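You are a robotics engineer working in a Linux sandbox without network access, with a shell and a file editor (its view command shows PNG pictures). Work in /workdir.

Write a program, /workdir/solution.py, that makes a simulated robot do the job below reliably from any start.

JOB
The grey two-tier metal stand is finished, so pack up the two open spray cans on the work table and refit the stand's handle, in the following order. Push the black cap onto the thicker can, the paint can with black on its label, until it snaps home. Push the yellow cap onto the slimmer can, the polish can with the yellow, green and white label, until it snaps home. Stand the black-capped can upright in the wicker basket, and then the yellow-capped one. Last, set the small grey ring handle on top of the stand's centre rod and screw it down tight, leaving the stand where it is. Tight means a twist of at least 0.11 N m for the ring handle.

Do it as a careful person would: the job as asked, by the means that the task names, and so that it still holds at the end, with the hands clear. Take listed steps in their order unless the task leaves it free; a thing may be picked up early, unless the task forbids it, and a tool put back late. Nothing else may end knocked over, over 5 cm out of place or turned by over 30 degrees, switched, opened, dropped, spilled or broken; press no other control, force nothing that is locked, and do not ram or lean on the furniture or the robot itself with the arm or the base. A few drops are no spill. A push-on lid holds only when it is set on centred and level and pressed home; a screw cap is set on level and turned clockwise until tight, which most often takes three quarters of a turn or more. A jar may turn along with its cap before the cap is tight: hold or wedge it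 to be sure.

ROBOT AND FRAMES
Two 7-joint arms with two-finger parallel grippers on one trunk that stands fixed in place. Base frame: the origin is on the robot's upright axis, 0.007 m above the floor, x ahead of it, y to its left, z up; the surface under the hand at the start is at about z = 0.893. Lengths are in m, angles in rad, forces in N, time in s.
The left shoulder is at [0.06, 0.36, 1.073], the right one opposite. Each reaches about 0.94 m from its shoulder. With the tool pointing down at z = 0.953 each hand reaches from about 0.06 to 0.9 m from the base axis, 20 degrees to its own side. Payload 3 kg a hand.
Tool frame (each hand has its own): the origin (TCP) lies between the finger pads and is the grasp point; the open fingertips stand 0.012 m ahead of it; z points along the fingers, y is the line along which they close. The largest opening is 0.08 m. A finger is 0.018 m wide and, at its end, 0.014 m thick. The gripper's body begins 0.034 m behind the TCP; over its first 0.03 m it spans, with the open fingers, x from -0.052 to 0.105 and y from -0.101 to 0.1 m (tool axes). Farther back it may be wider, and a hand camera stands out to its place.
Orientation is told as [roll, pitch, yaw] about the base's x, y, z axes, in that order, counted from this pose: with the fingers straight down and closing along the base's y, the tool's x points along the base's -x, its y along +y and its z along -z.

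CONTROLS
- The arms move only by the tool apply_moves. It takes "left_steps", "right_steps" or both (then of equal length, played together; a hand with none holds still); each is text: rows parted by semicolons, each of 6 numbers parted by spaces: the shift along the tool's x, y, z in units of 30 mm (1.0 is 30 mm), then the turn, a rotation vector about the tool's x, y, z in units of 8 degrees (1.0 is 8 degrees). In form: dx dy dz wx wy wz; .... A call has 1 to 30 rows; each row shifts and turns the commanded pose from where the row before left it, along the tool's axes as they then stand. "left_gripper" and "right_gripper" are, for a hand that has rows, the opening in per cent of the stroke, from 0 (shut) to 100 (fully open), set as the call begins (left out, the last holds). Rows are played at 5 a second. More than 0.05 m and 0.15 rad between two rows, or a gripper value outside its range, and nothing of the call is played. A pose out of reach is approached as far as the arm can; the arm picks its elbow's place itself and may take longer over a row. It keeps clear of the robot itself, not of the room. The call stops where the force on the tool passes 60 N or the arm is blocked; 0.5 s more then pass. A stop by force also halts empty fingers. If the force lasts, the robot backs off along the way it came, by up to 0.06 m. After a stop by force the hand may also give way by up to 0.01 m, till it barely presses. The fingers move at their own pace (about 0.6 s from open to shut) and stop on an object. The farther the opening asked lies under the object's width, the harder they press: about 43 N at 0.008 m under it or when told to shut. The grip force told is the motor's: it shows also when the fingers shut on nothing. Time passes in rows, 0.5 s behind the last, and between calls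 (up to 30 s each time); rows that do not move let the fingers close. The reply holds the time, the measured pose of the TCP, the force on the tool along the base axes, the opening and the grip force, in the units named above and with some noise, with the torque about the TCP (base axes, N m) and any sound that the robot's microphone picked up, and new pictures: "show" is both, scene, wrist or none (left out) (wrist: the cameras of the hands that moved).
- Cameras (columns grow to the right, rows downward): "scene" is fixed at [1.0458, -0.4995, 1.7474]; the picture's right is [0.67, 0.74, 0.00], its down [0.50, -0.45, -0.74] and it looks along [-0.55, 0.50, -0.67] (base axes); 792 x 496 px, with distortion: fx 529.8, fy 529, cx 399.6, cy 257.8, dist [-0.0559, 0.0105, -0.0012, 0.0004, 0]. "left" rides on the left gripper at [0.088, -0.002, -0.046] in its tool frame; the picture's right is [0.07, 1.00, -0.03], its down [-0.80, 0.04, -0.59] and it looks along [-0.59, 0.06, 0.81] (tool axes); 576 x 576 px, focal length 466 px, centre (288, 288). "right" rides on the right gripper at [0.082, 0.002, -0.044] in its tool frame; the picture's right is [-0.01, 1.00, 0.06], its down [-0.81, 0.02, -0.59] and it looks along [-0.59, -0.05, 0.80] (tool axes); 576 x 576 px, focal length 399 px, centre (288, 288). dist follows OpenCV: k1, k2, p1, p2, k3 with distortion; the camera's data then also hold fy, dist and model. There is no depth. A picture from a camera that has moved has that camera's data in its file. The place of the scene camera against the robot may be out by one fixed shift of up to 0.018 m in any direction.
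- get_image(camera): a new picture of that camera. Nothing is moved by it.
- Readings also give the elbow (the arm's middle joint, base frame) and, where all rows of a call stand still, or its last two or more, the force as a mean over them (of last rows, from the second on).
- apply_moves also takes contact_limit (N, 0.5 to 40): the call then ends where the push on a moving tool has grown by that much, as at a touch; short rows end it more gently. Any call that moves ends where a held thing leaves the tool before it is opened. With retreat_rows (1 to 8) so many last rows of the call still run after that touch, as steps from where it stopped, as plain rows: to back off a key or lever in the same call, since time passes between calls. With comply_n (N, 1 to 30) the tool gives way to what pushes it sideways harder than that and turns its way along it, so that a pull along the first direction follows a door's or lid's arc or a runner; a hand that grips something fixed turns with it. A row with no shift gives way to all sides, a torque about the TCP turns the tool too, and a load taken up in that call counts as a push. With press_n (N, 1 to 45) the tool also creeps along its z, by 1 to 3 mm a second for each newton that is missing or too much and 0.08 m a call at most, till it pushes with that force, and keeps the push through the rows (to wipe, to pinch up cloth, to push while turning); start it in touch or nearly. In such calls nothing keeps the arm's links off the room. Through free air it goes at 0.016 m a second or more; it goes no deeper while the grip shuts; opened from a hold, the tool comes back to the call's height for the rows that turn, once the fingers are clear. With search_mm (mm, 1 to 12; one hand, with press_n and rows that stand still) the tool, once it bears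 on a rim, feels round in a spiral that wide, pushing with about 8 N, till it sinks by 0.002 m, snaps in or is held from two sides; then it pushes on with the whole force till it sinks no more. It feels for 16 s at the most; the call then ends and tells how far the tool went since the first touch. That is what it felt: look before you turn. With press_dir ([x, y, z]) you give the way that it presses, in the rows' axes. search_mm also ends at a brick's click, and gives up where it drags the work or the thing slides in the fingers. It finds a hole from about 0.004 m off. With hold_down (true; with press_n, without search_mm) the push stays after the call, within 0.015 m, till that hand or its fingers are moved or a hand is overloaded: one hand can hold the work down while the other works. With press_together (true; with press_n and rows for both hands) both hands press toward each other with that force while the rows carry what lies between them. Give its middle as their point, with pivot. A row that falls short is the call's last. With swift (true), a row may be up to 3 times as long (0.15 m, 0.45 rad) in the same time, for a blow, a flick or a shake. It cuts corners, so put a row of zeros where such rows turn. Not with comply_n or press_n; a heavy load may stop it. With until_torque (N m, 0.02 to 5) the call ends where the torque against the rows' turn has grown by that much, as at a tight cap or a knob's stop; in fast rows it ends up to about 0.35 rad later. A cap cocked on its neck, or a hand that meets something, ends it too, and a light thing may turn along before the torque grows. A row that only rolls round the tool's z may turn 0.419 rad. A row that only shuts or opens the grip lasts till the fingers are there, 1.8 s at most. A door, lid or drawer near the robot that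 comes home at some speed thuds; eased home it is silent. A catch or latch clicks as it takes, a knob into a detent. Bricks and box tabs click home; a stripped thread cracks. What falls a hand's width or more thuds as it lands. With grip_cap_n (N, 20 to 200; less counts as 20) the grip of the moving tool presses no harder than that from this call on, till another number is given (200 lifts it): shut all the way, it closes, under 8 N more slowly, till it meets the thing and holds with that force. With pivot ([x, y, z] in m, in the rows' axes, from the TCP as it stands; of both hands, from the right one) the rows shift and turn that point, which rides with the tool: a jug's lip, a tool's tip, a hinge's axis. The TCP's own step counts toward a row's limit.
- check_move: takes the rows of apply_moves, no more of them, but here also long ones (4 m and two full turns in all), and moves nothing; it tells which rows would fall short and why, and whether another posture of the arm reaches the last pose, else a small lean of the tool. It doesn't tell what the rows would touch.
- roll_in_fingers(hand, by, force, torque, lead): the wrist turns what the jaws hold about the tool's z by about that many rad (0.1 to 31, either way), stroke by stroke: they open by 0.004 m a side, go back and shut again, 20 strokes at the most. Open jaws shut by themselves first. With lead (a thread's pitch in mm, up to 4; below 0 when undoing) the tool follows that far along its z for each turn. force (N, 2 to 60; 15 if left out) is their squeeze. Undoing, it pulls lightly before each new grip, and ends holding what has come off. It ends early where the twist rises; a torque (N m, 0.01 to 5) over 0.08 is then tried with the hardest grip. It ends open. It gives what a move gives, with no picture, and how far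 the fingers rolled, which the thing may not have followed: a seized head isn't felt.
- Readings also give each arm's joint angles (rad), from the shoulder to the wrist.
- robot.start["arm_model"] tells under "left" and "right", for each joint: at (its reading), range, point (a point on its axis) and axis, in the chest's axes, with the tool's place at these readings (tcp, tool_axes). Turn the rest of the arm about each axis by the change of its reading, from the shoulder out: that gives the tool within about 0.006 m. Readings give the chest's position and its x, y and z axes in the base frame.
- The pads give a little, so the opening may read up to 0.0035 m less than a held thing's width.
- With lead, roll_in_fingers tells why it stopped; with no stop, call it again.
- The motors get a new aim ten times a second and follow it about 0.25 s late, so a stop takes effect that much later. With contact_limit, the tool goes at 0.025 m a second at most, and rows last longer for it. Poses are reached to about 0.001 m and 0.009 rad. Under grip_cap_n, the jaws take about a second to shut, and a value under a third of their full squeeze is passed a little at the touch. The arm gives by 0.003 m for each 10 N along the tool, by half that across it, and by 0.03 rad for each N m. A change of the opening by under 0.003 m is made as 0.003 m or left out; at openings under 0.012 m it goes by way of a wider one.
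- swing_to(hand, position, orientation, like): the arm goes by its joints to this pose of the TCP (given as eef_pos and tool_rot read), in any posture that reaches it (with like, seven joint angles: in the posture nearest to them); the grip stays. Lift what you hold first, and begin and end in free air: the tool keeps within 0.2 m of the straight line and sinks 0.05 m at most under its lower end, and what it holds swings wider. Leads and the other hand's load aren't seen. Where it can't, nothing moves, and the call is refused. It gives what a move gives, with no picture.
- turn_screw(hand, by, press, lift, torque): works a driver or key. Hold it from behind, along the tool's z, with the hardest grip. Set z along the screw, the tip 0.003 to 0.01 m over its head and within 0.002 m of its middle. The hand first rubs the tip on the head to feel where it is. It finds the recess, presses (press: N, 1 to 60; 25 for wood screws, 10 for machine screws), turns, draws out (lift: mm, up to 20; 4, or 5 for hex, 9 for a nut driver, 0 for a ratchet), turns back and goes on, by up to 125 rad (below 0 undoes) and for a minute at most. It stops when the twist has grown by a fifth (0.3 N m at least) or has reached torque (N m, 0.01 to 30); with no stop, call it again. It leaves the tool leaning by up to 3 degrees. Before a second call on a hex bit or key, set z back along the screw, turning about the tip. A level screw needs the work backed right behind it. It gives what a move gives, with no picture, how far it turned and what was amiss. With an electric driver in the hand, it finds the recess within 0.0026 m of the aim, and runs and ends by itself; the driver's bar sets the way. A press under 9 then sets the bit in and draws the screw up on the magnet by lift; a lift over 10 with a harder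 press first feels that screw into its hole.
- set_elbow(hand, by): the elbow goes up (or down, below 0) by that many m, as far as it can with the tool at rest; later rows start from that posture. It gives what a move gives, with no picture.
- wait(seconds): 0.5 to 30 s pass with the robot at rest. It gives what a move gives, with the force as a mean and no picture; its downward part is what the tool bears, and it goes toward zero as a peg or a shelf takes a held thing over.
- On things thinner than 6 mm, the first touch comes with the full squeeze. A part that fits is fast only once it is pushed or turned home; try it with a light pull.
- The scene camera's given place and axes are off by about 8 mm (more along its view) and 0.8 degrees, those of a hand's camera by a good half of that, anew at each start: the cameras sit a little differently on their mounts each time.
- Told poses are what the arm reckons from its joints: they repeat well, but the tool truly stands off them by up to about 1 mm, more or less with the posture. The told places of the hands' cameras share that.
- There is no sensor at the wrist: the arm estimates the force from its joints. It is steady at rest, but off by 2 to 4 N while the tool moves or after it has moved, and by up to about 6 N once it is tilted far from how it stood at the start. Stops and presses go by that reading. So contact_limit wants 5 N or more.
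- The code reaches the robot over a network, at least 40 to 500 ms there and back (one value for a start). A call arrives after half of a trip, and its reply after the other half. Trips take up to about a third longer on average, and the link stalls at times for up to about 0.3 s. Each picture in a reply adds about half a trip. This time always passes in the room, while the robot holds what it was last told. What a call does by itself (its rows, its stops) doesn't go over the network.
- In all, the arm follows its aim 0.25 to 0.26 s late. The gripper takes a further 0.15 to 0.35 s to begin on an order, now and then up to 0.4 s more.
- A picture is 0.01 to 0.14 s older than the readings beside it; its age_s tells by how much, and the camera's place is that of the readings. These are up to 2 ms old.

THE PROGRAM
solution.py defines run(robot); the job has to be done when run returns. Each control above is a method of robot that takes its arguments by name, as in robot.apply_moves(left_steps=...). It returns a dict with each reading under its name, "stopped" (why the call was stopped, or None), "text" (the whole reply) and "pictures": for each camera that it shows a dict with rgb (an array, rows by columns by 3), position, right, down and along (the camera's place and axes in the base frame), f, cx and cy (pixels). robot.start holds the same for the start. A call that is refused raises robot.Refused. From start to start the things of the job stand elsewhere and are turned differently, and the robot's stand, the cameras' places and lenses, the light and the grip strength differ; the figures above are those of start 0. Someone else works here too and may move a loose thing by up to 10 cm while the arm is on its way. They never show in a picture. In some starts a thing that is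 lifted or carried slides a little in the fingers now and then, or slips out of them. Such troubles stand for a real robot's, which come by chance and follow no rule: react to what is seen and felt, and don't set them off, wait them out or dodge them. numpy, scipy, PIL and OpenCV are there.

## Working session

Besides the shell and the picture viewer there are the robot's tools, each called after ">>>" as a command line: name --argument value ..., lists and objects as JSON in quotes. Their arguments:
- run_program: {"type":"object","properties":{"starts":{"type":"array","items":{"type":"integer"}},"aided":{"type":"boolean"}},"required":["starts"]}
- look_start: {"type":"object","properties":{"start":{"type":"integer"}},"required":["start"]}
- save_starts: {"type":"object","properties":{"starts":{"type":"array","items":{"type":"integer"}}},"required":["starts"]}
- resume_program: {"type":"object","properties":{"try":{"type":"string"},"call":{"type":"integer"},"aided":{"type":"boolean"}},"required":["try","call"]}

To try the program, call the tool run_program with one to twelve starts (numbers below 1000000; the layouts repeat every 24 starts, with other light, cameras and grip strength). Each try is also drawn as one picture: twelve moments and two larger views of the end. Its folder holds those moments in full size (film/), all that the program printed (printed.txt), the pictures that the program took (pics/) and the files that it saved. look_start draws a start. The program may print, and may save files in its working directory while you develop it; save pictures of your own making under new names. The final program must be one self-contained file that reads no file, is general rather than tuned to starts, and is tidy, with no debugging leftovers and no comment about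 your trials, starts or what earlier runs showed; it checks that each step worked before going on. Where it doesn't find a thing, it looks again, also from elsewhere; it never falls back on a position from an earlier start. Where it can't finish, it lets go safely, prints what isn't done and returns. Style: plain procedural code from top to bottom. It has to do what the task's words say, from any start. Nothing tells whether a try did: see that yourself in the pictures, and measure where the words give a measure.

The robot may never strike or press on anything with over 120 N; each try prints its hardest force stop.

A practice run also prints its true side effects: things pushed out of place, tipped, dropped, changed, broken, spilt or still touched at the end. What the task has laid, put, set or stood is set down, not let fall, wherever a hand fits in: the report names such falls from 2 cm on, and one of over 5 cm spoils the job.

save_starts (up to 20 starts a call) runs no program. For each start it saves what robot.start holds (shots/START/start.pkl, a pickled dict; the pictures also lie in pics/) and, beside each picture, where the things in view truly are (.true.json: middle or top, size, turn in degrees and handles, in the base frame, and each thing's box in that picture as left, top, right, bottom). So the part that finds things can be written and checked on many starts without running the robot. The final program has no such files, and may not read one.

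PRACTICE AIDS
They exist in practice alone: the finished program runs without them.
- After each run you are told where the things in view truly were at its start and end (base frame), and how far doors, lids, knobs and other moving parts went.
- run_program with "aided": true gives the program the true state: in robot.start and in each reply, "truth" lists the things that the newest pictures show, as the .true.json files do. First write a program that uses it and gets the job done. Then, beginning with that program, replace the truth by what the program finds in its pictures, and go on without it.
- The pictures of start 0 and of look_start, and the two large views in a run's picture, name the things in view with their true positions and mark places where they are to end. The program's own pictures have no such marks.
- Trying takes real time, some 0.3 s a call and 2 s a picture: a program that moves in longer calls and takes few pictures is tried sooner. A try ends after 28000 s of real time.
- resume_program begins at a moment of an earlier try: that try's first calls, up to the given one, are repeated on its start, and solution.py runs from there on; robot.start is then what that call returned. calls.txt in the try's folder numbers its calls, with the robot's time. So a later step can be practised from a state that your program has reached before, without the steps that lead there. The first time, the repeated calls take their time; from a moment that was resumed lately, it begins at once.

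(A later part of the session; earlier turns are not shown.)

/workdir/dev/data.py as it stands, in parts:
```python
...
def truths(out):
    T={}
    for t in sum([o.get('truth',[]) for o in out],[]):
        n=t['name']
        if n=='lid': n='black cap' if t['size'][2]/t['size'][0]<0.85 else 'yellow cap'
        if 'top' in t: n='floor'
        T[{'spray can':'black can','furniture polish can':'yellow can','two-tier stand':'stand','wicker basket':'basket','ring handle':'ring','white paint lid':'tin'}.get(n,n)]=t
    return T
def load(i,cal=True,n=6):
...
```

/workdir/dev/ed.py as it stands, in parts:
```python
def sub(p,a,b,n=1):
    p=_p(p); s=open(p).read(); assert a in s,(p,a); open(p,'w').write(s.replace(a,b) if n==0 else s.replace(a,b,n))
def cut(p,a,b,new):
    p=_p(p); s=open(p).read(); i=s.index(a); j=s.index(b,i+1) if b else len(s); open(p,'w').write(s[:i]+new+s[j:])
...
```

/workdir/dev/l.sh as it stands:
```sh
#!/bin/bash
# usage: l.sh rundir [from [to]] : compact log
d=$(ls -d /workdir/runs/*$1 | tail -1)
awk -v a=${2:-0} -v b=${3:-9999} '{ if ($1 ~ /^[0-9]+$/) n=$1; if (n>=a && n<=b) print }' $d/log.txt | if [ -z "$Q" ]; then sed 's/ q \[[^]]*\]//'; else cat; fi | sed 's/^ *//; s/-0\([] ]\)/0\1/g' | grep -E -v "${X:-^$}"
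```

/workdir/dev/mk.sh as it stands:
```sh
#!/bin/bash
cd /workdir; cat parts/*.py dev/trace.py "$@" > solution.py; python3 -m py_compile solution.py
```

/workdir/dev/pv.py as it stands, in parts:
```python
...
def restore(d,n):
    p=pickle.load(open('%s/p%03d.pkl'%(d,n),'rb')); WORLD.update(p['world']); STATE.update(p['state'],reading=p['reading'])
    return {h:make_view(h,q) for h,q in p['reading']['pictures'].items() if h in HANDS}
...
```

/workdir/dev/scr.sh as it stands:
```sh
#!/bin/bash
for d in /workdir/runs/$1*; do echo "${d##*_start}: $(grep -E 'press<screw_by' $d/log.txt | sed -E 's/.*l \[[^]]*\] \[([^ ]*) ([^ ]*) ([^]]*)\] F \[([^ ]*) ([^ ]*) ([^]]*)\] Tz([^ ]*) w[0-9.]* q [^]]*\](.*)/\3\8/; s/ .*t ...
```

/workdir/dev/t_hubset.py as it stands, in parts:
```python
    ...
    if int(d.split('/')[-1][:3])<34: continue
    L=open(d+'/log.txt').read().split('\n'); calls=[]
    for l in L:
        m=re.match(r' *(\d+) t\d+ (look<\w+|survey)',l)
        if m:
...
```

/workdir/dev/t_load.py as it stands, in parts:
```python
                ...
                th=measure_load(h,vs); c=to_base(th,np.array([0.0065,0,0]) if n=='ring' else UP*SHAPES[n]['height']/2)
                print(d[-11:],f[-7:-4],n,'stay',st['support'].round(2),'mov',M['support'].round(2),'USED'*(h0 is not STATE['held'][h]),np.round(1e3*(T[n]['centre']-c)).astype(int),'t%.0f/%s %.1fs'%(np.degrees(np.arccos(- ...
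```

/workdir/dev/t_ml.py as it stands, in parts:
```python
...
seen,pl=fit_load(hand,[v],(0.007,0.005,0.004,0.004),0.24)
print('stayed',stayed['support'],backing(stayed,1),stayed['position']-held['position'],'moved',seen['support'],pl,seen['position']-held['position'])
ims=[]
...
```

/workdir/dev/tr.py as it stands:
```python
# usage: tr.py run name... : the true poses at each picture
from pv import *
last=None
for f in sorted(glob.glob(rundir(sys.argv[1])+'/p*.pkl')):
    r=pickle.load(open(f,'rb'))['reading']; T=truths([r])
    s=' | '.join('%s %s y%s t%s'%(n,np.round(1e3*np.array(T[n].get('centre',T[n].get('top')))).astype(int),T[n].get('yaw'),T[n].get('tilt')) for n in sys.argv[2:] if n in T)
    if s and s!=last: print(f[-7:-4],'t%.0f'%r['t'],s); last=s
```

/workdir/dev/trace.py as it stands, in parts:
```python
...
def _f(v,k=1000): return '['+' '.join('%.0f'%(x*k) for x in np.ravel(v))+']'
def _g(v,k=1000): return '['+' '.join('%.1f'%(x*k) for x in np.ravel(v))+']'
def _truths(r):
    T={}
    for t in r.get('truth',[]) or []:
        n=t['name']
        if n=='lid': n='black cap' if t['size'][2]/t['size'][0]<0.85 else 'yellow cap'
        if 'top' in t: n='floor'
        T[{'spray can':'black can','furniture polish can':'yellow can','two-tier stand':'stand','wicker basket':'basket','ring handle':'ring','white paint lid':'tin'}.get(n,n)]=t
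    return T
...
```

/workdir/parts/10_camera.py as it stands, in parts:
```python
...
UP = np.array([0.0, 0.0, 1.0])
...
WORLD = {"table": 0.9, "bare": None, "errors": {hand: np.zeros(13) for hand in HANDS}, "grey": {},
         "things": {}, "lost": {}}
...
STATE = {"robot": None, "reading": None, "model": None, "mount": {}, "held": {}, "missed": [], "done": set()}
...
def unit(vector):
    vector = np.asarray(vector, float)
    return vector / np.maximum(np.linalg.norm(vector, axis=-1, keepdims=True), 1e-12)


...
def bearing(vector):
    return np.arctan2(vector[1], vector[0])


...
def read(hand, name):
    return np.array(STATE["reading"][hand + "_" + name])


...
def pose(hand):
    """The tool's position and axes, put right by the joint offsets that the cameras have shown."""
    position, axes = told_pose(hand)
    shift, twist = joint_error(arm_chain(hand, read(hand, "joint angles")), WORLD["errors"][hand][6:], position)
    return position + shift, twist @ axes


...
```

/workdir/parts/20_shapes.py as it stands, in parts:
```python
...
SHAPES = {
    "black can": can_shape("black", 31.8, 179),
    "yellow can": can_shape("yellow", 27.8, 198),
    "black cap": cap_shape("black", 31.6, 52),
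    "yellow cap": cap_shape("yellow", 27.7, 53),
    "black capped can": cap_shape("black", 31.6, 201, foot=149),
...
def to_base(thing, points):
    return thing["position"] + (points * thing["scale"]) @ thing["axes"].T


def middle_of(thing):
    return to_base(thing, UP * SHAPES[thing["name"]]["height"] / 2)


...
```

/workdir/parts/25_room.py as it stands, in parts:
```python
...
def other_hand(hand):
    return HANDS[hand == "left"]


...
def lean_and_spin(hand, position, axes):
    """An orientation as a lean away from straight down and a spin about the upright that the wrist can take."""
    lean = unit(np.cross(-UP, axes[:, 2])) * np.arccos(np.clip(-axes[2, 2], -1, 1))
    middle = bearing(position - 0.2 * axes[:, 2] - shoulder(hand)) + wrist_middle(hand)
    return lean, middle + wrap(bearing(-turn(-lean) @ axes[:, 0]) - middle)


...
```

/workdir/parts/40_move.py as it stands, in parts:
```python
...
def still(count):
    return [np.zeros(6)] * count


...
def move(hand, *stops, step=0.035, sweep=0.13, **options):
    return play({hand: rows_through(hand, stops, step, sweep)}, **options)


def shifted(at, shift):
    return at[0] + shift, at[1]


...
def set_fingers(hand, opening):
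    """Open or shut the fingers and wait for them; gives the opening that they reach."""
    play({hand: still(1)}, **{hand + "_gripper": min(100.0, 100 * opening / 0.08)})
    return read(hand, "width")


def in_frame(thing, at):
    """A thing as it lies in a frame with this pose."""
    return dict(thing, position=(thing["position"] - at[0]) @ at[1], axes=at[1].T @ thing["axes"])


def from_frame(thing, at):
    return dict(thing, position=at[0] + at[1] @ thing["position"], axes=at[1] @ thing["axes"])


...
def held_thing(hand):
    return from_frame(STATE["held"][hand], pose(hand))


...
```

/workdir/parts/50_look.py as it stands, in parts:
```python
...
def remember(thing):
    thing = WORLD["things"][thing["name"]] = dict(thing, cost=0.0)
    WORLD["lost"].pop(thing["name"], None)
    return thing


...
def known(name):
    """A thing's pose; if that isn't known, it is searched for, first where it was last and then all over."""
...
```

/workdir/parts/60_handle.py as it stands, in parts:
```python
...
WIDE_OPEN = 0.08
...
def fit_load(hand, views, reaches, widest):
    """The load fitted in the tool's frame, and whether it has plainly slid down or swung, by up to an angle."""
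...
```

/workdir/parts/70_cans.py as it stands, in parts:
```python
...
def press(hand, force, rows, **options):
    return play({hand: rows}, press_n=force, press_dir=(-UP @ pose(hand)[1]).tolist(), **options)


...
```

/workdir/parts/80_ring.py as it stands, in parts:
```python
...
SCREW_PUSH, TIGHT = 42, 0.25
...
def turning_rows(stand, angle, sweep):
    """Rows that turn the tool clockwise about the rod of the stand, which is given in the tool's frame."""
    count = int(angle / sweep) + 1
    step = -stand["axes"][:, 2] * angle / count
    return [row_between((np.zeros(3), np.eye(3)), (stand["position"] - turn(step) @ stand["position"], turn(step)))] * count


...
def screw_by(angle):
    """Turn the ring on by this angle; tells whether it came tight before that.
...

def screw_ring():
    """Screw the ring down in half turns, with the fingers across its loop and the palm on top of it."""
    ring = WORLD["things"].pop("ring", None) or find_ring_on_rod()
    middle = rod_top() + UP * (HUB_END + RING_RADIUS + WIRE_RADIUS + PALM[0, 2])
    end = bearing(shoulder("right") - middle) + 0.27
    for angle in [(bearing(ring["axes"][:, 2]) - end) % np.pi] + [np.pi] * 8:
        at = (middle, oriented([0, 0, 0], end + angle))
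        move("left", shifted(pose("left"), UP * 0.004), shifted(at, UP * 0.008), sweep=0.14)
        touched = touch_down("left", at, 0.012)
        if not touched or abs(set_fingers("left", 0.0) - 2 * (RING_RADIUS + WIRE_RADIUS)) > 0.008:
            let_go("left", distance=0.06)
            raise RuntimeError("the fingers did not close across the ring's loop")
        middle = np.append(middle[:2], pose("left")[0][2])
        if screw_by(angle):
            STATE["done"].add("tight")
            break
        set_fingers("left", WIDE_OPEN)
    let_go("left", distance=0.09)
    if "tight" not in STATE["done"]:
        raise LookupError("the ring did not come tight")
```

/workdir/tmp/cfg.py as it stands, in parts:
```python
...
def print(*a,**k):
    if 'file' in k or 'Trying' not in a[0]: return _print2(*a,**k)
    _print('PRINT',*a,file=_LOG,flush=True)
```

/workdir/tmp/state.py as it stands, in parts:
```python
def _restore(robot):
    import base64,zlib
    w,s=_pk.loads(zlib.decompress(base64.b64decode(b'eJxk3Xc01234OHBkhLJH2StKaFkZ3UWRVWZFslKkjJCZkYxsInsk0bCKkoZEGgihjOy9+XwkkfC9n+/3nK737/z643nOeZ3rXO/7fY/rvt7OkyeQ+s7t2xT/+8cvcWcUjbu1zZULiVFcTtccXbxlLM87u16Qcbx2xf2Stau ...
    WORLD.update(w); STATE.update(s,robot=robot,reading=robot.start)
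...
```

```bash
cd /workdir/dev; cat > t_ml2.py <<'EOF'
from pv import *
import re,os
def ml(hand,view,widest,both=None):
    held, at = STATE["held"][hand], pose(hand)
    seen, moved = fit_load(hand, [view]+([both] if both else []), (0.007, 0.005, 0.004, 0.004), widest)
    if moved:
        swung = from_frame(held, (np.zeros(3), seen["axes"] @ held["axes"].T))
        down, sight = unit(-UP @ at[1] * [1, 0, 1]), in_frame(view, at)["position"] - middle_of(seen)
        slid = np.linalg.lstsq(np.column_stack([down, sight]), seen["position"] - swung["position"], rcond=None)[0][0]
        held = dict(swung, position=swung["position"] + max(slid, 0) * down)
    return from_frame(held,at),moved,seen['support']
for d in sorted(glob.glob('/workdir/runs/0[234]*')):
    if not os.path.exists(d+'/log.txt'): continue
    L=open(d+'/log.txt').read().split('\n'); n=0
    for l in L:
        m=re.match(r' *(\d+) t',l)
        if m: n=int(m.group(1))
        if 'measure_load:' in l and '| ring' not in l and os.path.exists('%s/p%03d.pkl'%(d,n)):
            try:
                p=pickle.load(open('%s/p%03d.pkl'%(d,n),'rb')); WORLD.update(p['world']); STATE.update(p['state'],reading=p['reading'])
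                hand=list(STATE['held'])[0]; th=held_thing(hand); nm=th['name'].replace('capped ',''); T=truths([p['reading']]).get(nm)
                if not T: continue
                err=lambda th:(to_base(th,UP*SHAPES[nm]['height']/2)-T['centre'])*1000
                if np.abs(err(th)).max()<5 : continue
                V=restore(d,n); s=''
                for w,b in ((0.24,None),(0.1,None),(0.1,V.get(hand))):
                    r,mv,sup=ml(hand,V[other_hand(hand)],w,b)
                    s+=' | %d %s t%.0f %s'%(mv,np.round(err(r)).astype(int),np.degrees(np.arccos(r['axes'][2,2])),np.round(sup,2))
                print(d[-12:],n,th['name'],np.round(err(th)).astype(int),'t%.0f/%s'%(np.degrees(np.arccos(th['axes'][2,2])),T['tilt']),s,flush=True)
            except Exception as e: print(d,n,repr(e))
EOF
python3 t_ml2.py 2>&1 | cut -c1-200
```

```text
/026_start48 163 black capped can [-2  0 -7] t1/1  | 0 [-2  0 -7] t1 [0.66] | 0 [-2  0 -7] t1 [0.66] | 0 [-2  0 -7] t1 [0.66]
/026_start49 60 yellow cap [ -3  -3 -17] t0/4  | 0 [ -3  -3 -17] t0 [0.58] | 0 [ -3  -3 -17] t0 [0.58] | 0 [ -3  -3 -17] t0 [0.52 0.92]
/026_start49 69 yellow cap [ -3  -2 -17] t0/3  | 0 [ -3  -2 -17] t0 [0.6] | 0 [ -3  -2 -17] t0 [0.6] | 0 [ -3  -2 -17] t0 [0.53 0.89]
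/026_start49 78 yellow cap [  1   2 -19] t0/11  | 0 [  1   2 -19] t0 [0.55] | 0 [  1   2 -19] t0 [0.55] | 0 [  1   2 -19] t0 [0.54 0.85]
/026_start49 87 yellow cap [  2   2 -19] t0/11  | 0 [  2   2 -19] t0 [0.59] | 0 [  2   2 -19] t0 [0.59] | 0 [  2   2 -19] t0 [0.59 0.84]
/026_start49 96 yellow cap [  2   3 -19] t0/11  | 0 [  2   3 -19] t0 [0.5] | 0 [  2   3 -19] t0 [0.5] | 0 [  2   3 -19] t0 [0.49 0.85]
/026_start49 105 yellow cap [  1   2 -19] t0/11  | 0 [  1   2 -19] t0 [0.57] | 0 [  1   2 -19] t0 [0.57] | 0 [  1   2 -19] t0 [0.5  0.89]
/026_start50 76 yellow cap [  0   1 -13] t0/0  | 1 [  2   1 -23] t5 [0.62] | 1 [  2   1 -23] t4 [0.63] | 0 [  0   1 -13] t0 [0.28 1.  ]
/026_start50 85 yellow cap [  0   1 -13] t0/0  | 1 [  1   0 -22] t4 [0.72] | 1 [  1   0 -22] t4 [0.72] | 0 [  0   1 -13] t0 [0.35 1.  ]
/026_start50 94 yellow cap [  1   0 -13] t0/0  | 1 [  2   0 -23] t4 [0.63] | 1 [  2   0 -23] t4 [0.66] | 0 [  1   0 -13] t0 [0.33 0.96]
/026_start50 103 yellow cap [  0   0 -13] t0/1  | 1 [  1   0 -24] t3 [0.71] | 1 [  1   0 -24] t4 [0.68] | 0 [  0   0 -13] t0 [0.38 1.  ]
/026_start50 113 yellow cap [  0   0 -13] t0/1  | 1 [  1   0 -25] t3 [0.69] | 1 [  1   0 -25] t4 [0.69] | 0 [  0   0 -13] t0 [0.4  0.99]
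/026_start50 122 yellow cap [  0   0 -14] t0/1  | 1 [  2   0 -25] t6 [0.66] | 1 [  2   0 -25] t6 [0.64] | 0 [  0   0 -14] t0 [0.31 1.  ]
/026_start51 65 yellow cap [ -4   3 -20] t0/0  | 0 [ -4   3 -20] t0 [0.17] | 0 [ -4   3 -20] t0 [0.17] | 0 [ -4   3 -20] t0 [0.22 0.72]
/026_start51 74 yellow cap [  1   1 -18] t0/2  | 0 [  1   1 -18] t0 [0.28] | 0 [  1   1 -18] t0 [0.28] | 0 [  1   1 -18] t0 [0.27 0.81]
/026_start51 83 yellow cap [  1   1 -18] t0/2  | 0 [  1   1 -18] t0 [0.28] | 0 [  1   1 -18] t0 [0.28] | 1 [ -1   2 -22] t5 [0.27 0.96]
/026_start51 92 yellow cap [  1   0 -22] t0/2  | 0 [  1   0 -22] t0 [0.22] | 0 [  1   0 -22] t0 [0.22] | 1 [ -2   2 -26] t7 [0.21 0.87]
/026_start51 101 yellow cap [  0   0 -22] t0/2  | 0 [  0   0 -22] t0 [0.25] | 0 [  0   0 -22] t0 [0.25] | 1 [ -2   1 -22] t5 [0.26 0.95]
/026_start51 110 yellow cap [  0   0 -22] t0/2  | 0 [  0   0 -22] t0 [0.19] | 0 [  0   0 -22] t0 [0.19] | 1 [ -2   1 -27] t5 [0.26 0.88]
/026_start52 79 yellow cap [ -2  -5 -16] t0/1  | 0 [ -2  -5 -16] t0 [0.09] | 0 [ -2  -5 -16] t0 [0.09] | 0 [ -2  -5 -16] t0 [0.13 0.89]
/026_start52 88 yellow cap [ -1   0 -12] t0/5  | 0 [ -1   0 -12] t0 [0.1] | 0 [ -1   0 -12] t0 [0.1] | 0 [ -1   0 -12] t0 [0.12 0.94]
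/026_start53 124 yellow capped can [13  5 60] t8/4  | 1 [16 -2  2] t9 [0.57] | 0 [13  5 60] t8 [0.15] | 0 [13  5 60] t8 [0.15 0.7 ]
/027_start49 94 black capped can [ 0 -1  5] t7/8  | 1 [ 0 -3  1] t10 [0.85] | 1 [ 0 -3  1] t10 [0.85] | 1 [ 0 -2  0] t10 [0.78 0.99]
/027_start50 115 black capped can [ 0 -7 -1] t8/5  | 1 [ 0  0 -5] t5 [0.88] | 1 [ 0  0 -4] t5 [0.91] | 1 [ 0  0 -3] t5 [0.82 0.95]
/033_start63 159 yellow capped can [-2  2 13] t1/0  | 1 [ 1 -2 -1] t4 [0.87] | 1 [ 1 -2 -1] t4 [0.87] | 1 [0 0 3] t2 [0.89 1.  ]
/033_start65 179 yellow capped can [ 1  1 10] t0/0  | 1 [1 1 0] t0 [0.64] | 1 [1 1 0] t0 [0.64] | 0 [ 1  1 10] t0 [0.61 1.  ]
/034_start71 300 yellow capped can [ 1  1 17] t6/5  | 1 [0 1 0] t5 [0.9] | 1 [0 1 0] t5 [0.9] | 1 [0 1 0] t5 [0.9 1. ]
/035_start68 177 black capped can [-1  1 16] t3/1  | 0 [-1  1 16] t3 [0.62] | 0 [-1  1 16] t3 [0.62] | 1 [ 0  0 -1] t1 [0.77 1.  ]
/035_start70 185 yellow cap [-7  2  5] t0/7  | 1 [-7  2  2] t5 [0.91] | 1 [-7  2  2] t5 [0.91] | 0 [-7  2  5] t0 [0.84 0.81]
/035_start77 93 black cap [-1 -2  6] t0/170  | 1 [-1 -4 -5] t12 [0.63] | 1 [-1 -3 -5] t5 [0.52] | 0 [-1 -2  6] t0 [1.]
/035_start77 107 black cap [-1 -3 -6] t0/178  | 0 [-1 -3 -6] t0 [] | 0 [-1 -3 -6] t0 [] | 1 [-1 -3 -7] t0 [0.54]
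/036_start84 51 yellow cap [ 0  0 10] t0/2  | 1 [0 0 2] t3 [0.77] | 1 [0 0 1] t2 [0.77] | 1 [0 0 2] t2 [0.53 0.86]
/040_start14 174 black capped can [ 0 -2  6] t8/5  | 0 [ 0 -2  6] t8 [0.87] | 0 [ 0 -2  6] t8 [0.87] | 0 [ 0 -2  6] t8 [0.86 0.96]
/040_start14 306 yellow capped can [-2  0  6] t8/8  | 0 [-2  0  6] t8 [0.94] | 0 [-2  0  6] t8 [0.94] | 0 [-2  0  6] t8 [0.92 1.  ]
/040_start97 115 black capped can [ 1  2 15] t8/8  | 1 [ 1  2 -1] t8 [0.91] | 1 [ 1  2 -1] t8 [0.9] | 1 [ 1  2 -1] t8 [0.9]
042_start100 62 yellow cap [-1 -2 11] t0/1  | 1 [-1 -2  4] t14 [0.56] | 1 [-1 -2  3] t7 [0.76] | 1 [-1 -2  3] t4 [0.72 0.82]
042_start100 247 yellow capped can [0 0 7] t0/0  | 0 [0 0 7] t0 [0.88] | 0 [0 0 7] t0 [0.88] | 1 [ 1 -1  1] t1 [0.88 1.  ]
```

```bash
cd /workdir; dev/scr.sh 042 16; for s in 107 100; do grep -E "screw_by|screw_ring" runs/042_start$s/log.txt | sed 's/ q \[[^]]*\]//; s/^ *//; s/<screw_ring//; s/the torque against.*/TORQUE/' | cut -c1-150 | tail -24; done; cd dev; python3 tr.py 042_start107 stand
```

```text
100: -115 -115 65 -115 -115 65 49S 49 47S 47 45S 44 40S 40 38S 38 
101: 
102: 44 36 35 -103 -103 77 72S 72 65S 65 65S 65 65S 65 65S 65 
103: 8 1 1 -114 -114 66 51S 51 51S 51 51S 51 50S 50 50S 50 
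104: 17 8 9 -107 -107 74 55S 55 52S 52 52S 52 51S 51 51S 51 
105: 55 47 47 -103 -103 77 59S 59 57S 57 57S 57 56S 56 56S 56 
106: -118 -118 61 -118 -119 62 43S 43 42S 42 39S 39 38S 38 36S 36 
107: -111 -111 69 -111 -111 69 31S 31 30S 30 30S 30 29S 29 28S 28 
35: -112 -111 69 -111 -111 69 46S 46 43S 43 43S 43 42S 42 42S 42 
54: -103 -103 77 -103 -103 77 71S 71 63S 63 63S 63 63S 63 62S 62 
55: -114 -114 66 -114 -114 66 50S 50 49S 49 49S 49 49S 49 49S 49 
56: -107 -106 74 -106 -106 74 58S 58 58S 58 58S 58 58S 58 58S 58 
281 t631 screw_ring l [650 439 1247] [-0 0 69] F [2 -2 0] Tz0.09 w79.8
282 t633 touch_down l [651 440 1238] [-0 0 69] F [1 -2 0] Tz0.06 w79.8 STOP 8 (left hand): touch
283 t635 set_fingers l [650 440 1238] [-0 0 69] F [1 -2 -0] Tz0.03 w54.9
284 t636 press<screw_by l [650 440 1238] [-0 -0 69] F [-5 -2 44] Tz-0.02 w54.9
285 t646 press<screw_by l [651 443 1238] [-0 -0 -111] F [1 8 43] Tz0.19 w54.9
286 t649 press<screw_by l [652 439 1239] [-1 0 -111] F [-2 0 2] Tz0.04 w54.9
287 t650 set_fingers l [652 438 1238] [-1 0 -111] F [-0 -2 -0] Tz0.12 w79.8
288 t655 screw_ring l [651 440 1246] [0 0 69] F [0 -2 0] Tz0.07 w79.8
289 t657 touch_down l [651 440 1238] [0 0 69] F [0 -1 -0] Tz0.19 w79.8 STOP 8 (left hand): touch
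290 t659 set_fingers l [650 440 1238] [-0 0 69] F [-1 -1 -0] Tz0.20 w54.9
291 t661 press<screw_by l [650 440 1238] [-0 -0 69] F [6 1 37] Tz0.20 w54.9
292 t663 press<screw_by l [651 440 1238] [-0 -1 31] F [3 -1 6] Tz-0.01 w54.9 STOP 7 (left hand): the torque grew by the amount asked
293 t665 press<screw_by l [652 439 1238] [-0 -1 31] F [7 -2 41] Tz0.03 w54.9
294 t666 press<screw_by l [652 439 1238] [-0 -1 30] F [-0 -2 6] Tz0.05 w54.9 STOP 3 (left hand): the torque grew by the amount asked
295 t668 press<screw_by l [652 439 1238] [-0 -1 30] F [5 -1 42] Tz0.03 w54.9
296 t668 press<screw_by l [652 440 1238] [-0 -1 30] F [1 -1 6] Tz0.08 w54.9 STOP 3 (left hand): the torque grew by the amount asked
297 t670 press<screw_by l [653 440 1238] [-0 -1 30] F [9 -2 43] Tz0.07 w54.9
298 t671 press<screw_by l [653 440 1238] [-1 -1 29] F [3 -3 6] Tz0.07 w54.9 STOP 3 (left hand): the torque grew by the amount asked
299 t673 press<screw_by l [653 440 1238] [-1 -1 29] F [8 -1 42] Tz0.18 w54.9
300 t674 press<screw_by l [654 440 1238] [-1 -1 28] F [2 -3 7] Tz0.21 w54.9 STOP 3 (left hand): the torque grew by the amount asked
301 t676 press<screw_by l [654 440 1238] [-1 -1 28] F [-0 -1 1] Tz0.15 w54.9
302 t678 set_fingers<let_go l [654 440 1239] [-1 -1 28] F [1 -2 -0] Tz0.10 w79.8
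303 t679 let_go l [654 440 1259] [-1 -1 28] F [2 -2 0] Tz0.08 w79.8
304 t680 let_go l [653 440 1329] [-1 -1 28] F [0 -2 0] Tz0.02 w79.8
348 t836 screw_ring l [720 414 1233] [0 -0 65] F [2 1 -3] Tz0.25 w79.9
349 t838 touch_down l [720 414 1226] [0 -0 65] F [5 0 -1] Tz0.35 w79.9 STOP 6 (left hand): touch
350 t841 set_fingers l [720 414 1226] [0 -0 65] F [5 1 -3] Tz0.35 w54.8
351 t842 press<screw_by l [719 414 1226] [-0 -1 65] F [13 4 43] Tz0.29 w54.8
352 t850 press<screw_by l [718 413 1226] [1 0 -115] F [14 0 39] Tz0.34 w54.8
353 t852 press<screw_by l [718 413 1226] [1 0 -115] F [2 1 2] Tz0.33 w54.8
354 t854 set_fingers l [718 413 1226] [1 0 -115] F [2 2 -4] Tz0.36 w79.9
355 t860 screw_ring l [720 416 1230] [1 1 65] F [2 2 -0] Tz0.25 w79.9
356 t862 touch_down l [719 415 1225] [1 0 65] F [4 0 -4] Tz0.29 w79.9 STOP 6 (left hand): touch
357 t864 set_fingers l [719 416 1225] [0 0 65] F [2 0 -4] Tz0.27 w54.8
358 t866 press<screw_by l [718 416 1225] [0 0 65] F [11 3 41] Tz0.29 w54.8
359 t868 press<screw_by l [719 414 1226] [0 0 49] F [6 1 -0] Tz0.24 w54.8 STOP 4 (left hand): the torque grew by the amount asked
360 t870 press<screw_by l [719 414 1226] [0 -0 49] F [12 1 39] Tz0.20 w54.8
361 t871 press<screw_by l [719 413 1226] [0 -0 47] F [4 1 0] Tz0.21 w54.8 STOP 3 (left hand): the torque grew by the amount asked
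362 t873 press<screw_by l [719 413 1226] [-0 -0 47] F [11 1 45] Tz0.11 w54.8
363 t875 press<screw_by l [719 410 1226] [0 -0 45] F [4 -0 2] Tz0.22 w54.8 STOP 4 (left hand): the torque grew by the amount asked
364 t877 press<screw_by l [718 411 1226] [-0 -1 44] F [11 3 38] Tz0.15 w54.8
365 t880 press<screw_by l [717 407 1226] [-0 -1 40] F [4 0 0] Tz0.15 w54.8 STOP 6 (left hand): the torque grew by the amount asked
366 t882 press<screw_by l [716 407 1226] [-0 -1 40] F [11 2 41] Tz0.16 w54.8
367 t883 press<screw_by l [717 405 1226] [-0 -1 38] F [4 1 3] Tz0.32 w54.8 STOP 4 (left hand): the torque grew by the amount asked
368 t886 press<screw_by l [718 406 1226] [-0 -1 38] F [4 -0 2] Tz0.30 w54.8
369 t887 set_fingers<let_go l [718 406 1225] [-0 -1 38] F [3 0 1] Tz0.30 w79.9
370 t889 let_go l [717 406 1244] [-0 -1 38] F [2 2 -2] Tz0.07 w79.9
371 t890 let_go l [716 405 1311] [-0 -1 38] F [3 1 -1] Tz0.18 w79.9 left hand out of reach, approached as far as the arm can: row 5 (row 5: the arm is
001 t1 stand [ 652  438 1052] y101.0 t0
255 t560 stand [ 650  438 1053] y101.0 t0
257 t562 stand [ 650  439 1057] y101.0 t0
```

```bash
cd /workdir; grep -l "crack" runs/*/log.txt runs/*/printed.txt 2>/dev/null | head; cat dev/resume.py; cat tmp/x.py; for r in 040 041; do dev/scr.sh $r 13; done
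```

```text
# usage: resume.py rundir picture-call  -> writes tmp/state.py that restores WORLD/STATE as of that picture
import sys,glob,pickle,base64,zlib
d=sorted(glob.glob('/workdir/runs/*%s'%sys.argv[1]))[-1]
p=pickle.load(open('%s/p%03d.pkl'%(d,int(sys.argv[2])),'rb'))
b=base64.b64encode(zlib.compress(pickle.dumps((p['world'],p['state']))))
open('/workdir/tmp/state.py','w').write('''
def _restore(robot):
    import base64,zlib
    w,s=_pk.loads(zlib.decompress(base64.b64decode(%r)))
    WORLD.update(w); STATE.update(s,robot=robot,reading=robot.start)
def _t(*names,cam='right'):
    T=_truths(STATE['robot'].get_image(camera=cam))
    _log('         TRUE',*['%%s %%s tilt %%s yaw %%s'%%(n,_f(T[n]['centre']),T[n]['tilt'],T[n]['yaw']) for n in names if n in T])
    return T
'''%b)
_r3=run; _sb=screw_by; _C=[0]
def screw_by(angle):
    _C[0]+=1
    if _C[0] in (2,4,6):
        r=_sb(angle*[0.3,0.55,0.8][_C[0]//2-1])
        if r: return r
        let_go("left",distance=0.06); raise RuntimeError("dev")
    return _sb(angle)
_wrap('find_ring_on_rod',lambda r,*a:'%s facing %.0f true %s stand %s'%(r['support'],np.degrees(bearing(r['axes'][:,2])),_N['truth']['ring'],_N['truth']['stand']))
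def run(robot):
    _restore(robot); _r3(robot)
12: -121 -121 59 38S 38 36S 36 36S 36 35S 35 34S 34 
13: -113 -113 67 51S 51 50S 50 50S 50 50S 50 50S 50 
14: -116 -116 64 45S 45 44S 44 42S 42 42S 42 41S 41 
15: -109 -109 71 54S 54 52S 53 53S 52 52S 52 52S 52 
16: -115 -115 65 49S 49 48S 48 48S 48 46S 46 46S 46 
17: -107 -107 73 55S 55 55S 55 54S 54 54S 54 54S 54 
18: -114 -114 67 45S 45 45S 45 44S 44 44S 44 44S 44 
19: -103 -103 77 63S 63 60S 60 60S 60 60S 60 60S 60 
20: -110 -110 70 56S 56 56S 56 55S 55 55S 55 54S 54 
21: -121 -121 67 57S 57 56S 56 56S 56 56S 56 56S 56 
22: -113 -113 67 48S 48 46S 46 46S 46 44S 44 44S 44 
97: -105 -105 76 69S 69 65S 65 65S 65 65S 65 65S 65 
23: -107 -107 72 53S 53 51S 51 50S 50 50S 50 50S 50 
24: -107 -107 73 56S 56 55S 55 55S 55 55S 55 55S 55 
25: -103 -103 77 60S 60 59S 59 59S 59 59S 59 59S 59 
26: -114 -114 66 49S 49 49S 49 48S 48 48S 48 48S 48 
27: -112 -112 68 49S 49 49S 49 48S 49 48S 48 48S 48 
28: -115 -115 65 48S 48 46S 46 45S 45 43S 43 41S 41 
29: -105 -105 74 59S 59 59S 59 59S 59 59S 59 59S 59 
30: 72 stops so far: 2 64 stops so far: 2 64 stops so far: 2 63S 63 stops so far: 2 62S 62 stops so far: 2 62S 62 stops so far: 2 62S 62 stops so far: 2 62S 62 stops so far: 2 
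31: -114 -114 66 49S 49 47S 47 47S 47 47S 47 45S 45 
32: 64 56 56 53S 53 52S 52 52S 52 51S 51 51S 51 
33: -103 -103 77 61S 61 59S 59 59S 59 59S 59 59S 59 
34: -118 -118 62 43S 43 42S 42 42S 42 41S 41 41S 41 
```

```bash
cd /workdir; python3 dev/resume.py 042_start107 257; cat > tmp/x.py <<'EOF'
def _s(tag):
    r=STATE['reading']; T=_truths(STATE['robot'].get_image(camera='right'))
    print(tag,_g(r['left_eef_pos']),_g(r['left_tool_rot'],57.3),_f(r['left_contact_force'],1),_f(r['left_wrist_torque'],100),'st',_f(T['stand']['centre']),T['stand']['yaw'],'ring',T.get('ring',{}).get('yaw'),(r['stopped'] or '')[:20],_re.findall('heard.*',r['text']))
def run(robot):
    _restore(robot); _s('0')
    stand=in_frame(known("stand"), pose("left"))
    press("left",42,still(7),hold_down=True); _s('p')
    for k in range(8):
        press("left",42,turning_rows(stand,0.09,0.04)+still(3),hold_down=True); _s('t')
    for k in range(5):
        f=read('left','contact_force')*[1,1,0]
        press("left",42,[np.append(f@pose('left')[1]*0.00015/0.03,[0,0,0])]+still(3),hold_down=True); _s('n')
        press("left",42,turning_rows(stand,0.06,0.04)+still(3),hold_down=True); _s('t')
    press("left",1,still(8)); _s('e')
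EOF
dev/mk.sh tmp/state.py tmp/x.py
```

```text
(no output)
```

>>> resume_program --try "042_start107" --call 290 --aided true

```text
start 107: the program ran to its end; ended at 696 s after 41 calls; force stops 0; side effects: stand/cap is still touched; picture: runs/043_start107/film.png
truly, at the start (base frame, m): spray can middle [0.688, -0.026, 0.988], turned -14.0 degrees; furniture polish can middle [0.93, 0.052, 1.002], turned -57.0 degrees; wicker basket top [0.726, -0.501, 0.929], turned 82.0 degrees; two-tier stand middle [0.652, 0.438, 1.052], turned 101.0 degrees
truly, at the end (base frame, m): spray can middle [0.741, -0.43, 1.008], turned -15.0 degrees; furniture polish can middle [0.675, -0.581, 1.039], turned 18.0 degrees; wicker basket top [0.726, -0.502, 0.929], turned 82.0 degrees; two-tier stand middle [0.652, 0.438, 1.053], turned 60.0 degrees; ring handle middle [0.652, 0.438, 1.238], turned -78.0 degrees; carved candlestick middle [0.77, 0.78, 1.16], turned -44.0 degrees; white paint lid middle [0.912, 0.221, 0.999], turned -160.0 degrees
0 [650.2 439.6 1237.7] [-0.1 0.0 68.8] [-1 -1 -0] [4 -28 20] st [651 441 1052] 94.0 ring -21.0  []
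p [649.8 439.6 1237.5] [-0.2 -0.1 68.7] [-2 -5 44] [31 37 11] st [650 441 1052] 94.0 ring -21.0  []
t [649.7 439.7 1237.5] [-0.3 -0.2 63.8] [1 -2 41] [2 -9 2] st [650 441 1052] 94.0 ring -26.0  []
t [649.3 440.0 1237.6] [-0.4 -0.3 58.7] [-0 0 41] [8 85 1] st [650 441 1052] 94.0 ring -31.0  []
t [649.2 440.1 1237.6] [-0.4 -0.3 53.7] [-2 -0 44] [5 1 4] st [650 441 1052] 94.0 ring -36.0  []
t [649.1 440.1 1237.5] [-0.4 -0.4 48.6] [1 -0 44] [21 101 10] st [650 441 1052] 94.0 ring -41.0  []
t [649.3 439.8 1237.5] [-0.4 -0.5 43.9] [0 -1 42] [-5 28 47] st [651 440 1052] 91.0 ring -46.0  []
t [649.0 439.2 1237.5] [-0.5 -0.6 38.6] [-3 -2 41] [6 31 61] st [650 440 1052] 86.0 ring -51.0  []
t [649.3 440.0 1237.6] [-0.5 -0.6 33.9] [-2 -3 42] [34 8 70] st [651 440 1052] 82.0 ring -56.0  []
t [649.6 439.9 1237.6] [-0.5 -0.7 28.2] [-1 -3 43] [19 12 45] st [651 440 1052] 76.0 ring -61.0  []
n [649.6 439.9 1237.6] [-0.4 -0.8 28.0] [-2 -1 43] [17 11 34] st [651 440 1052] 76.0 ring -61.0  []
t [650.5 439.9 1237.4] [-0.5 -0.9 25.6] [3 -1 43] [5 29 83] st [652 440 1052] 74.0 ring -64.0  []
n [650.5 439.9 1237.4] [-0.5 -0.9 25.5] [3 -1 43] [4 31 81] st [652 440 1052] 74.0 ring -64.0  []
t [650.6 438.4 1237.4] [-0.5 -1.0 21.8] [0 -5 41] [6 12 69] st [652 438 1052] 70.0 ring -67.0  []
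n [650.6 438.4 1237.4] [-0.5 -1.1 21.7] [4 -3 43] [3 15 53] st [652 438 1052] 70.0 ring -67.0  []
t [650.1 438.7 1237.4] [-0.5 -1.1 18.3] [-6 -2 42] [2 -42 59] st [652 439 1052] 67.0 ring -70.0  []
n [650.1 438.7 1237.4] [-0.5 -1.1 18.2] [-2 -1 42] [2 -40 49] st [652 439 1052] 67.0 ring -70.0  []
t [650.4 438.1 1237.4] [-0.5 -1.1 14.9] [-1 -3 41] [18 -38 38] st [652 438 1052] 64.0 ring -74.0  []
n [650.3 438.1 1237.4] [-0.5 -1.2 14.8] [3 -2 42] [19 -36 36] st [652 438 1052] 64.0 ring -74.0  []
t [649.6 437.6 1237.6] [-0.5 -1.1 11.8] [1 -4 42] [12 -8 83] st [651 437 1052] 61.0 ring -77.0  []
e [650.6 438.0 1237.8] [-0.3 -0.4 10.6] [0 0 1] [-5 -54 21] st [652 438 1053] 60.0 ring -78.0  []
```

```bash
cd /workdir/dev; cat ed.py; cat > e_.py <<'EOF'
from ed import *
cut(80,'def screw_by(angle):','def screw_ring():','''def screw_by(angle, sweep):
    """Turn the ring on by this angle; tells whether it came tight before that.

    The push keeps the light stand from turning along. One rise of the twist may be noise; five in a row are not.
    """
    stand, rises = in_frame(known("stand"), pose("left")), 0
    end = lean_and_spin("left", *pose("left"))[1] - angle
    for _ in range(20):
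        remaining = lean_and_spin("left", *pose("left"))[1] - end
        if rises == 5 or (remaining < 0.05 and not rises):
            break
        press("left", SCREW_PUSH, still(5))
        rows = turning_rows(stand, 0.14, 0.02) if rises else turning_rows(stand, remaining, sweep)[:30]
        stopped = press("left", SCREW_PUSH, rows, until_torque=TIGHT if rises else 0.8 * TIGHT)["stopped"]
        rises = rises + 1 if "torque" in (stopped or "") else 0
        if not rises:
            press("left", 1, still(8))
    return rises == 5


''')
sub(80,'''    """Screw the ring down in half turns, with the fingers across its loop and the palm on top of it."""
''','''    """Screw the ring down in half turns, with the fingers across its loop and the palm on top of it.

    The last ones are slow, since the stand turns along for as long as the hand takes to stop.
    """
''')
sub(80,'''    for angle in [(bearing(ring["axes"][:, 2]) - end) % np.pi] + [np.pi] * 8:''','''    for stroke, angle in enumerate([(bearing(ring["axes"][:, 2]) - end) % np.pi] + [np.pi] * 8):''')
sub(80,'if screw_by(angle):','if screw_by(angle, 0.112 if stroke < 4 else 0.03):')
EOF
python3 e_.py; cd ..; sed -n '/^def screw_by/,$p' parts/80_ring.py | head -30; dev/l.sh 042_start107 250 281 | sed 's/<screw_ring//' | cut -c1-140
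```

```text
def sub(p,a,b,n=1):
    p=_p(p); s=open(p).read(); assert a in s,(p,a); open(p,'w').write(s.replace(a,b) if n==0 else s.replace(a,b,n))
def cut(p,a,b,new):
    p=_p(p); s=open(p).read(); i=s.index(a); j=s.index(b,i+1) if b else len(s); open(p,'w').write(s[:i]+new+s[j:])
def _p(p):
    import glob
    return glob.glob('/workdir/parts/%s_*.py'%p)[0] if isinstance(p,int) else p
def screw_by(angle, sweep):
    """Turn the ring on by this angle; tells whether it came tight before that.

    The push keeps the light stand from turning along. One rise of the twist may be noise; five in a row are not.
    """
    stand, rises = in_frame(known("stand"), pose("left")), 0
    end = lean_and_spin("left", *pose("left"))[1] - angle
    for _ in range(20):
        remaining = lean_and_spin("left", *pose("left"))[1] - end
        if rises == 5 or (remaining < 0.05 and not rises):
            break
        press("left", SCREW_PUSH, still(5))
        rows = turning_rows(stand, 0.14, 0.02) if rises else turning_rows(stand, remaining, sweep)[:30]
        stopped = press("left", SCREW_PUSH, rows, until_torque=TIGHT if rises else 0.8 * TIGHT)["stopped"]
        rises = rises + 1 if "torque" in (stopped or "") else 0
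        if not rises:
            press("left", 1, still(8))
    return rises == 5


def screw_ring():
    """Screw the ring down in half turns, with the fingers across its loop and the palm on top of it.

    The last ones are slow, since the stand turns along for as long as the hand takes to stop.
    """
    ring = WORLD["things"].pop("ring", None) or find_ring_on_rod()
    middle = rod_top() + UP * (HUB_END + RING_RADIUS + WIRE_RADIUS + PALM[0, 2])
    end = bearing(shoulder("right") - middle) + 0.27
    for stroke, angle in enumerate([(bearing(ring["axes"][:, 2]) - end) % np.pi] + [np.pi] * 8):
        at = (middle, oriented([0, 0, 0], end + angle))
250 t552 check_load<touch_down<start_thread l [652 439 1268] [0 0 -36] F [-1 0 3] Tz0.08 w4.9
251 t553 press<start_thread<set_ring_on l [651 440 1267] [0 0 -36] F [-3 -1 12] Tz0.03 w4.9
252 t556 press<start_thread<set_ring_on l [651 440 1267] [0 0 -111] F [0 2 14] Tz-0.03 w4.9
253 t558 press<start_thread<set_ring_on l [650 439 1268] [0 0 -111] F [0 0 1] Tz0.00 w4.9
254 t559 thread_holds<start_thread<set_ring_on l [650 439 1268] [0 0 -111] F [0 0 1] Tz0.01 w4.9
255 t560 look<thread_holds<start_thread r [526 189 1368] [-7 -40 71] F [-2 1 2] Tz-0.13 w36.4
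256 t561 thread_holds<start_thread<set_ring_on l [651 438 1272] [0 0 -111] F [0 -1 -5] Tz-0.06 w4.9
257 t562 look<thread_holds<start_thread r [527 189 1368] [-7 -40 71] F [-2 1 2] Tz-0.15 w36.4
258 t564 thread_holds<start_thread<set_ring_on l [650 438 1268] [0 0 -111] F [2 -2 -4] Tz0.14 w4.9
thread_holds: True 
remember: ring [650 438 1248] m-1.00 s1.000 err[-1.3 1.4 -2.9] tilt 0.3/0 
259 t565 set_fingers<start_thread<set_ring_on l [650 438 1268] [0 0 -111] F [1 -2 1] Tz0.09 w80.0
260 t569 screw_ring l [652 440 1248] [0 0 -21] F [1 -2 2] Tz0.09 w80.0
261 t571 touch_down l [651 440 1239] [0 0 -21] F [0 -2 2] Tz0.09 w80.0 STOP 8 (left hand): touch
262 t573 set_fingers l [651 439 1239] [0 0 -21] F [0 -3 2] Tz0.02 w54.9
263 t574 press<screw_by l [650 439 1239] [0 -1 -21] F [8 -3 39] Tz0.10 w54.9
264 t578 press<screw_by l [648 438 1239] [0 -1 -111] F [-5 -11 46] Tz0.20 w54.9
265 t580 press<screw_by l [651 441 1240] [0 -1 -111] F [1 -1 1] Tz0.14 w54.9
266 t582 set_fingers l [651 441 1240] [0 -1 -111] F [2 -2 1] Tz0.13 w79.8
267 t588 screw_ring l [651 439 1246] [0 -1 69] F [-1 0 0] Tz0.04 w79.8
268 t589 touch_down l [651 439 1239] [0 -1 69] F [0 -1 1] Tz0.15 w79.8 STOP 6 (left hand): touch
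269 t591 set_fingers l [651 439 1240] [0 0 69] F [-1 1 5] Tz0.07 w54.9
270 t593 press<screw_by l [648 441 1239] [-1 0 69] F [-11 -2 42] Tz0.15 w54.9
271 t600 press<screw_by l [651 442 1240] [0 0 -111] F [9 6 44] Tz0.00 w54.9
272 t602 press<screw_by l [651 440 1239] [0 0 -111] F [1 1 0] Tz0.19 w54.9
273 t603 set_fingers l [651 439 1240] [0 0 -111] F [2 0 1] Tz0.10 w79.8
274 t608 screw_ring l [651 439 1249] [0 0 69] F [-1 0 0] Tz0.03 w79.8
275 t610 touch_down l [651 440 1239] [0 0 69] F [1 -1 3] Tz0.00 w79.8 STOP 8 (left hand): touch
276 t612 set_fingers l [651 439 1239] [0 0 69] F [2 0 2] Tz0.02 w54.9
277 t614 press<screw_by l [652 439 1239] [0 0 69] F [4 0 43] Tz0.03 w54.9
278 t622 press<screw_by l [650 439 1238] [1 0 -111] F [7 -1 41] Tz0.05 w54.9
279 t624 press<screw_by l [650 440 1238] [0 0 -111] F [-1 -1 2] Tz0.02 w54.9
280 t626 set_fingers l [650 440 1238] [0 0 -111] F [-1 -2 0] Tz0.07 w79.8
281 t631 screw_ring l [650 439 1247] [0 0 69] F [2 -2 0] Tz0.09 w79.8
```

```bash
cd /workdir; cat > tmp/x.py <<'EOF'
_r3=run; _pr=press; _S=[]
def press(hand,force,rows,**k):
    r=_pr(hand,force,rows,**k)
    if np.any(rows):
        T=_truths(STATE['robot'].get_image(camera='right'))
        _S.append('%.0f%s/%s'%(57.3*r['left_tool_rot'][2],'S' if r['stopped'] else '',T['stand']['yaw']))
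    return r
def run(robot):
    _restore(robot)
    move('left',shifted(pose('left'),-UP*0.004),step=0.002)
    remember(held_thing("left")); del STATE["held"]["left"]; set_fingers("left", WIDE_OPEN); STATE["done"].add("ring")
    _r3(robot); print(*_S)
EOF
dev/mk.sh tmp/state.py tmp/x.py
```

```text
(no output)
```

>>> resume_program --try "042_start107" --call 257 --aided true

```text
start 107: the program ran to its end; ended at 713 s after 80 calls; force stops 0; side effects: none; picture: runs/044_start107/film.png
truly, at the start (base frame, m): spray can middle [0.688, -0.026, 0.988], turned -14.0 degrees; furniture polish can middle [0.93, 0.052, 1.002], turned -57.0 degrees; wicker basket top [0.726, -0.501, 0.929], turned 82.0 degrees; two-tier stand middle [0.652, 0.438, 1.052], turned 101.0 degrees
truly, at the end (base frame, m): spray can middle [0.741, -0.43, 1.008], turned -15.0 degrees; furniture polish can middle [0.675, -0.581, 1.039], turned 18.0 degrees; wicker basket top [0.726, -0.502, 0.929], turned 82.0 degrees; two-tier stand middle [0.656, 0.44, 1.052], turned 97.0 degrees; ring handle middle [0.656, 0.44, 1.238], turned -40.0 degrees
-111/101.0 -111/101.0 -111/100.0 -8S/100.0 -15/100.0 -75S/100.0 -83/100.0 -111/100.0 65S/100.0 58/100.0 55S/100.0 51S/98.0 51S/98.0 51S/98.0 51S/97.0
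```

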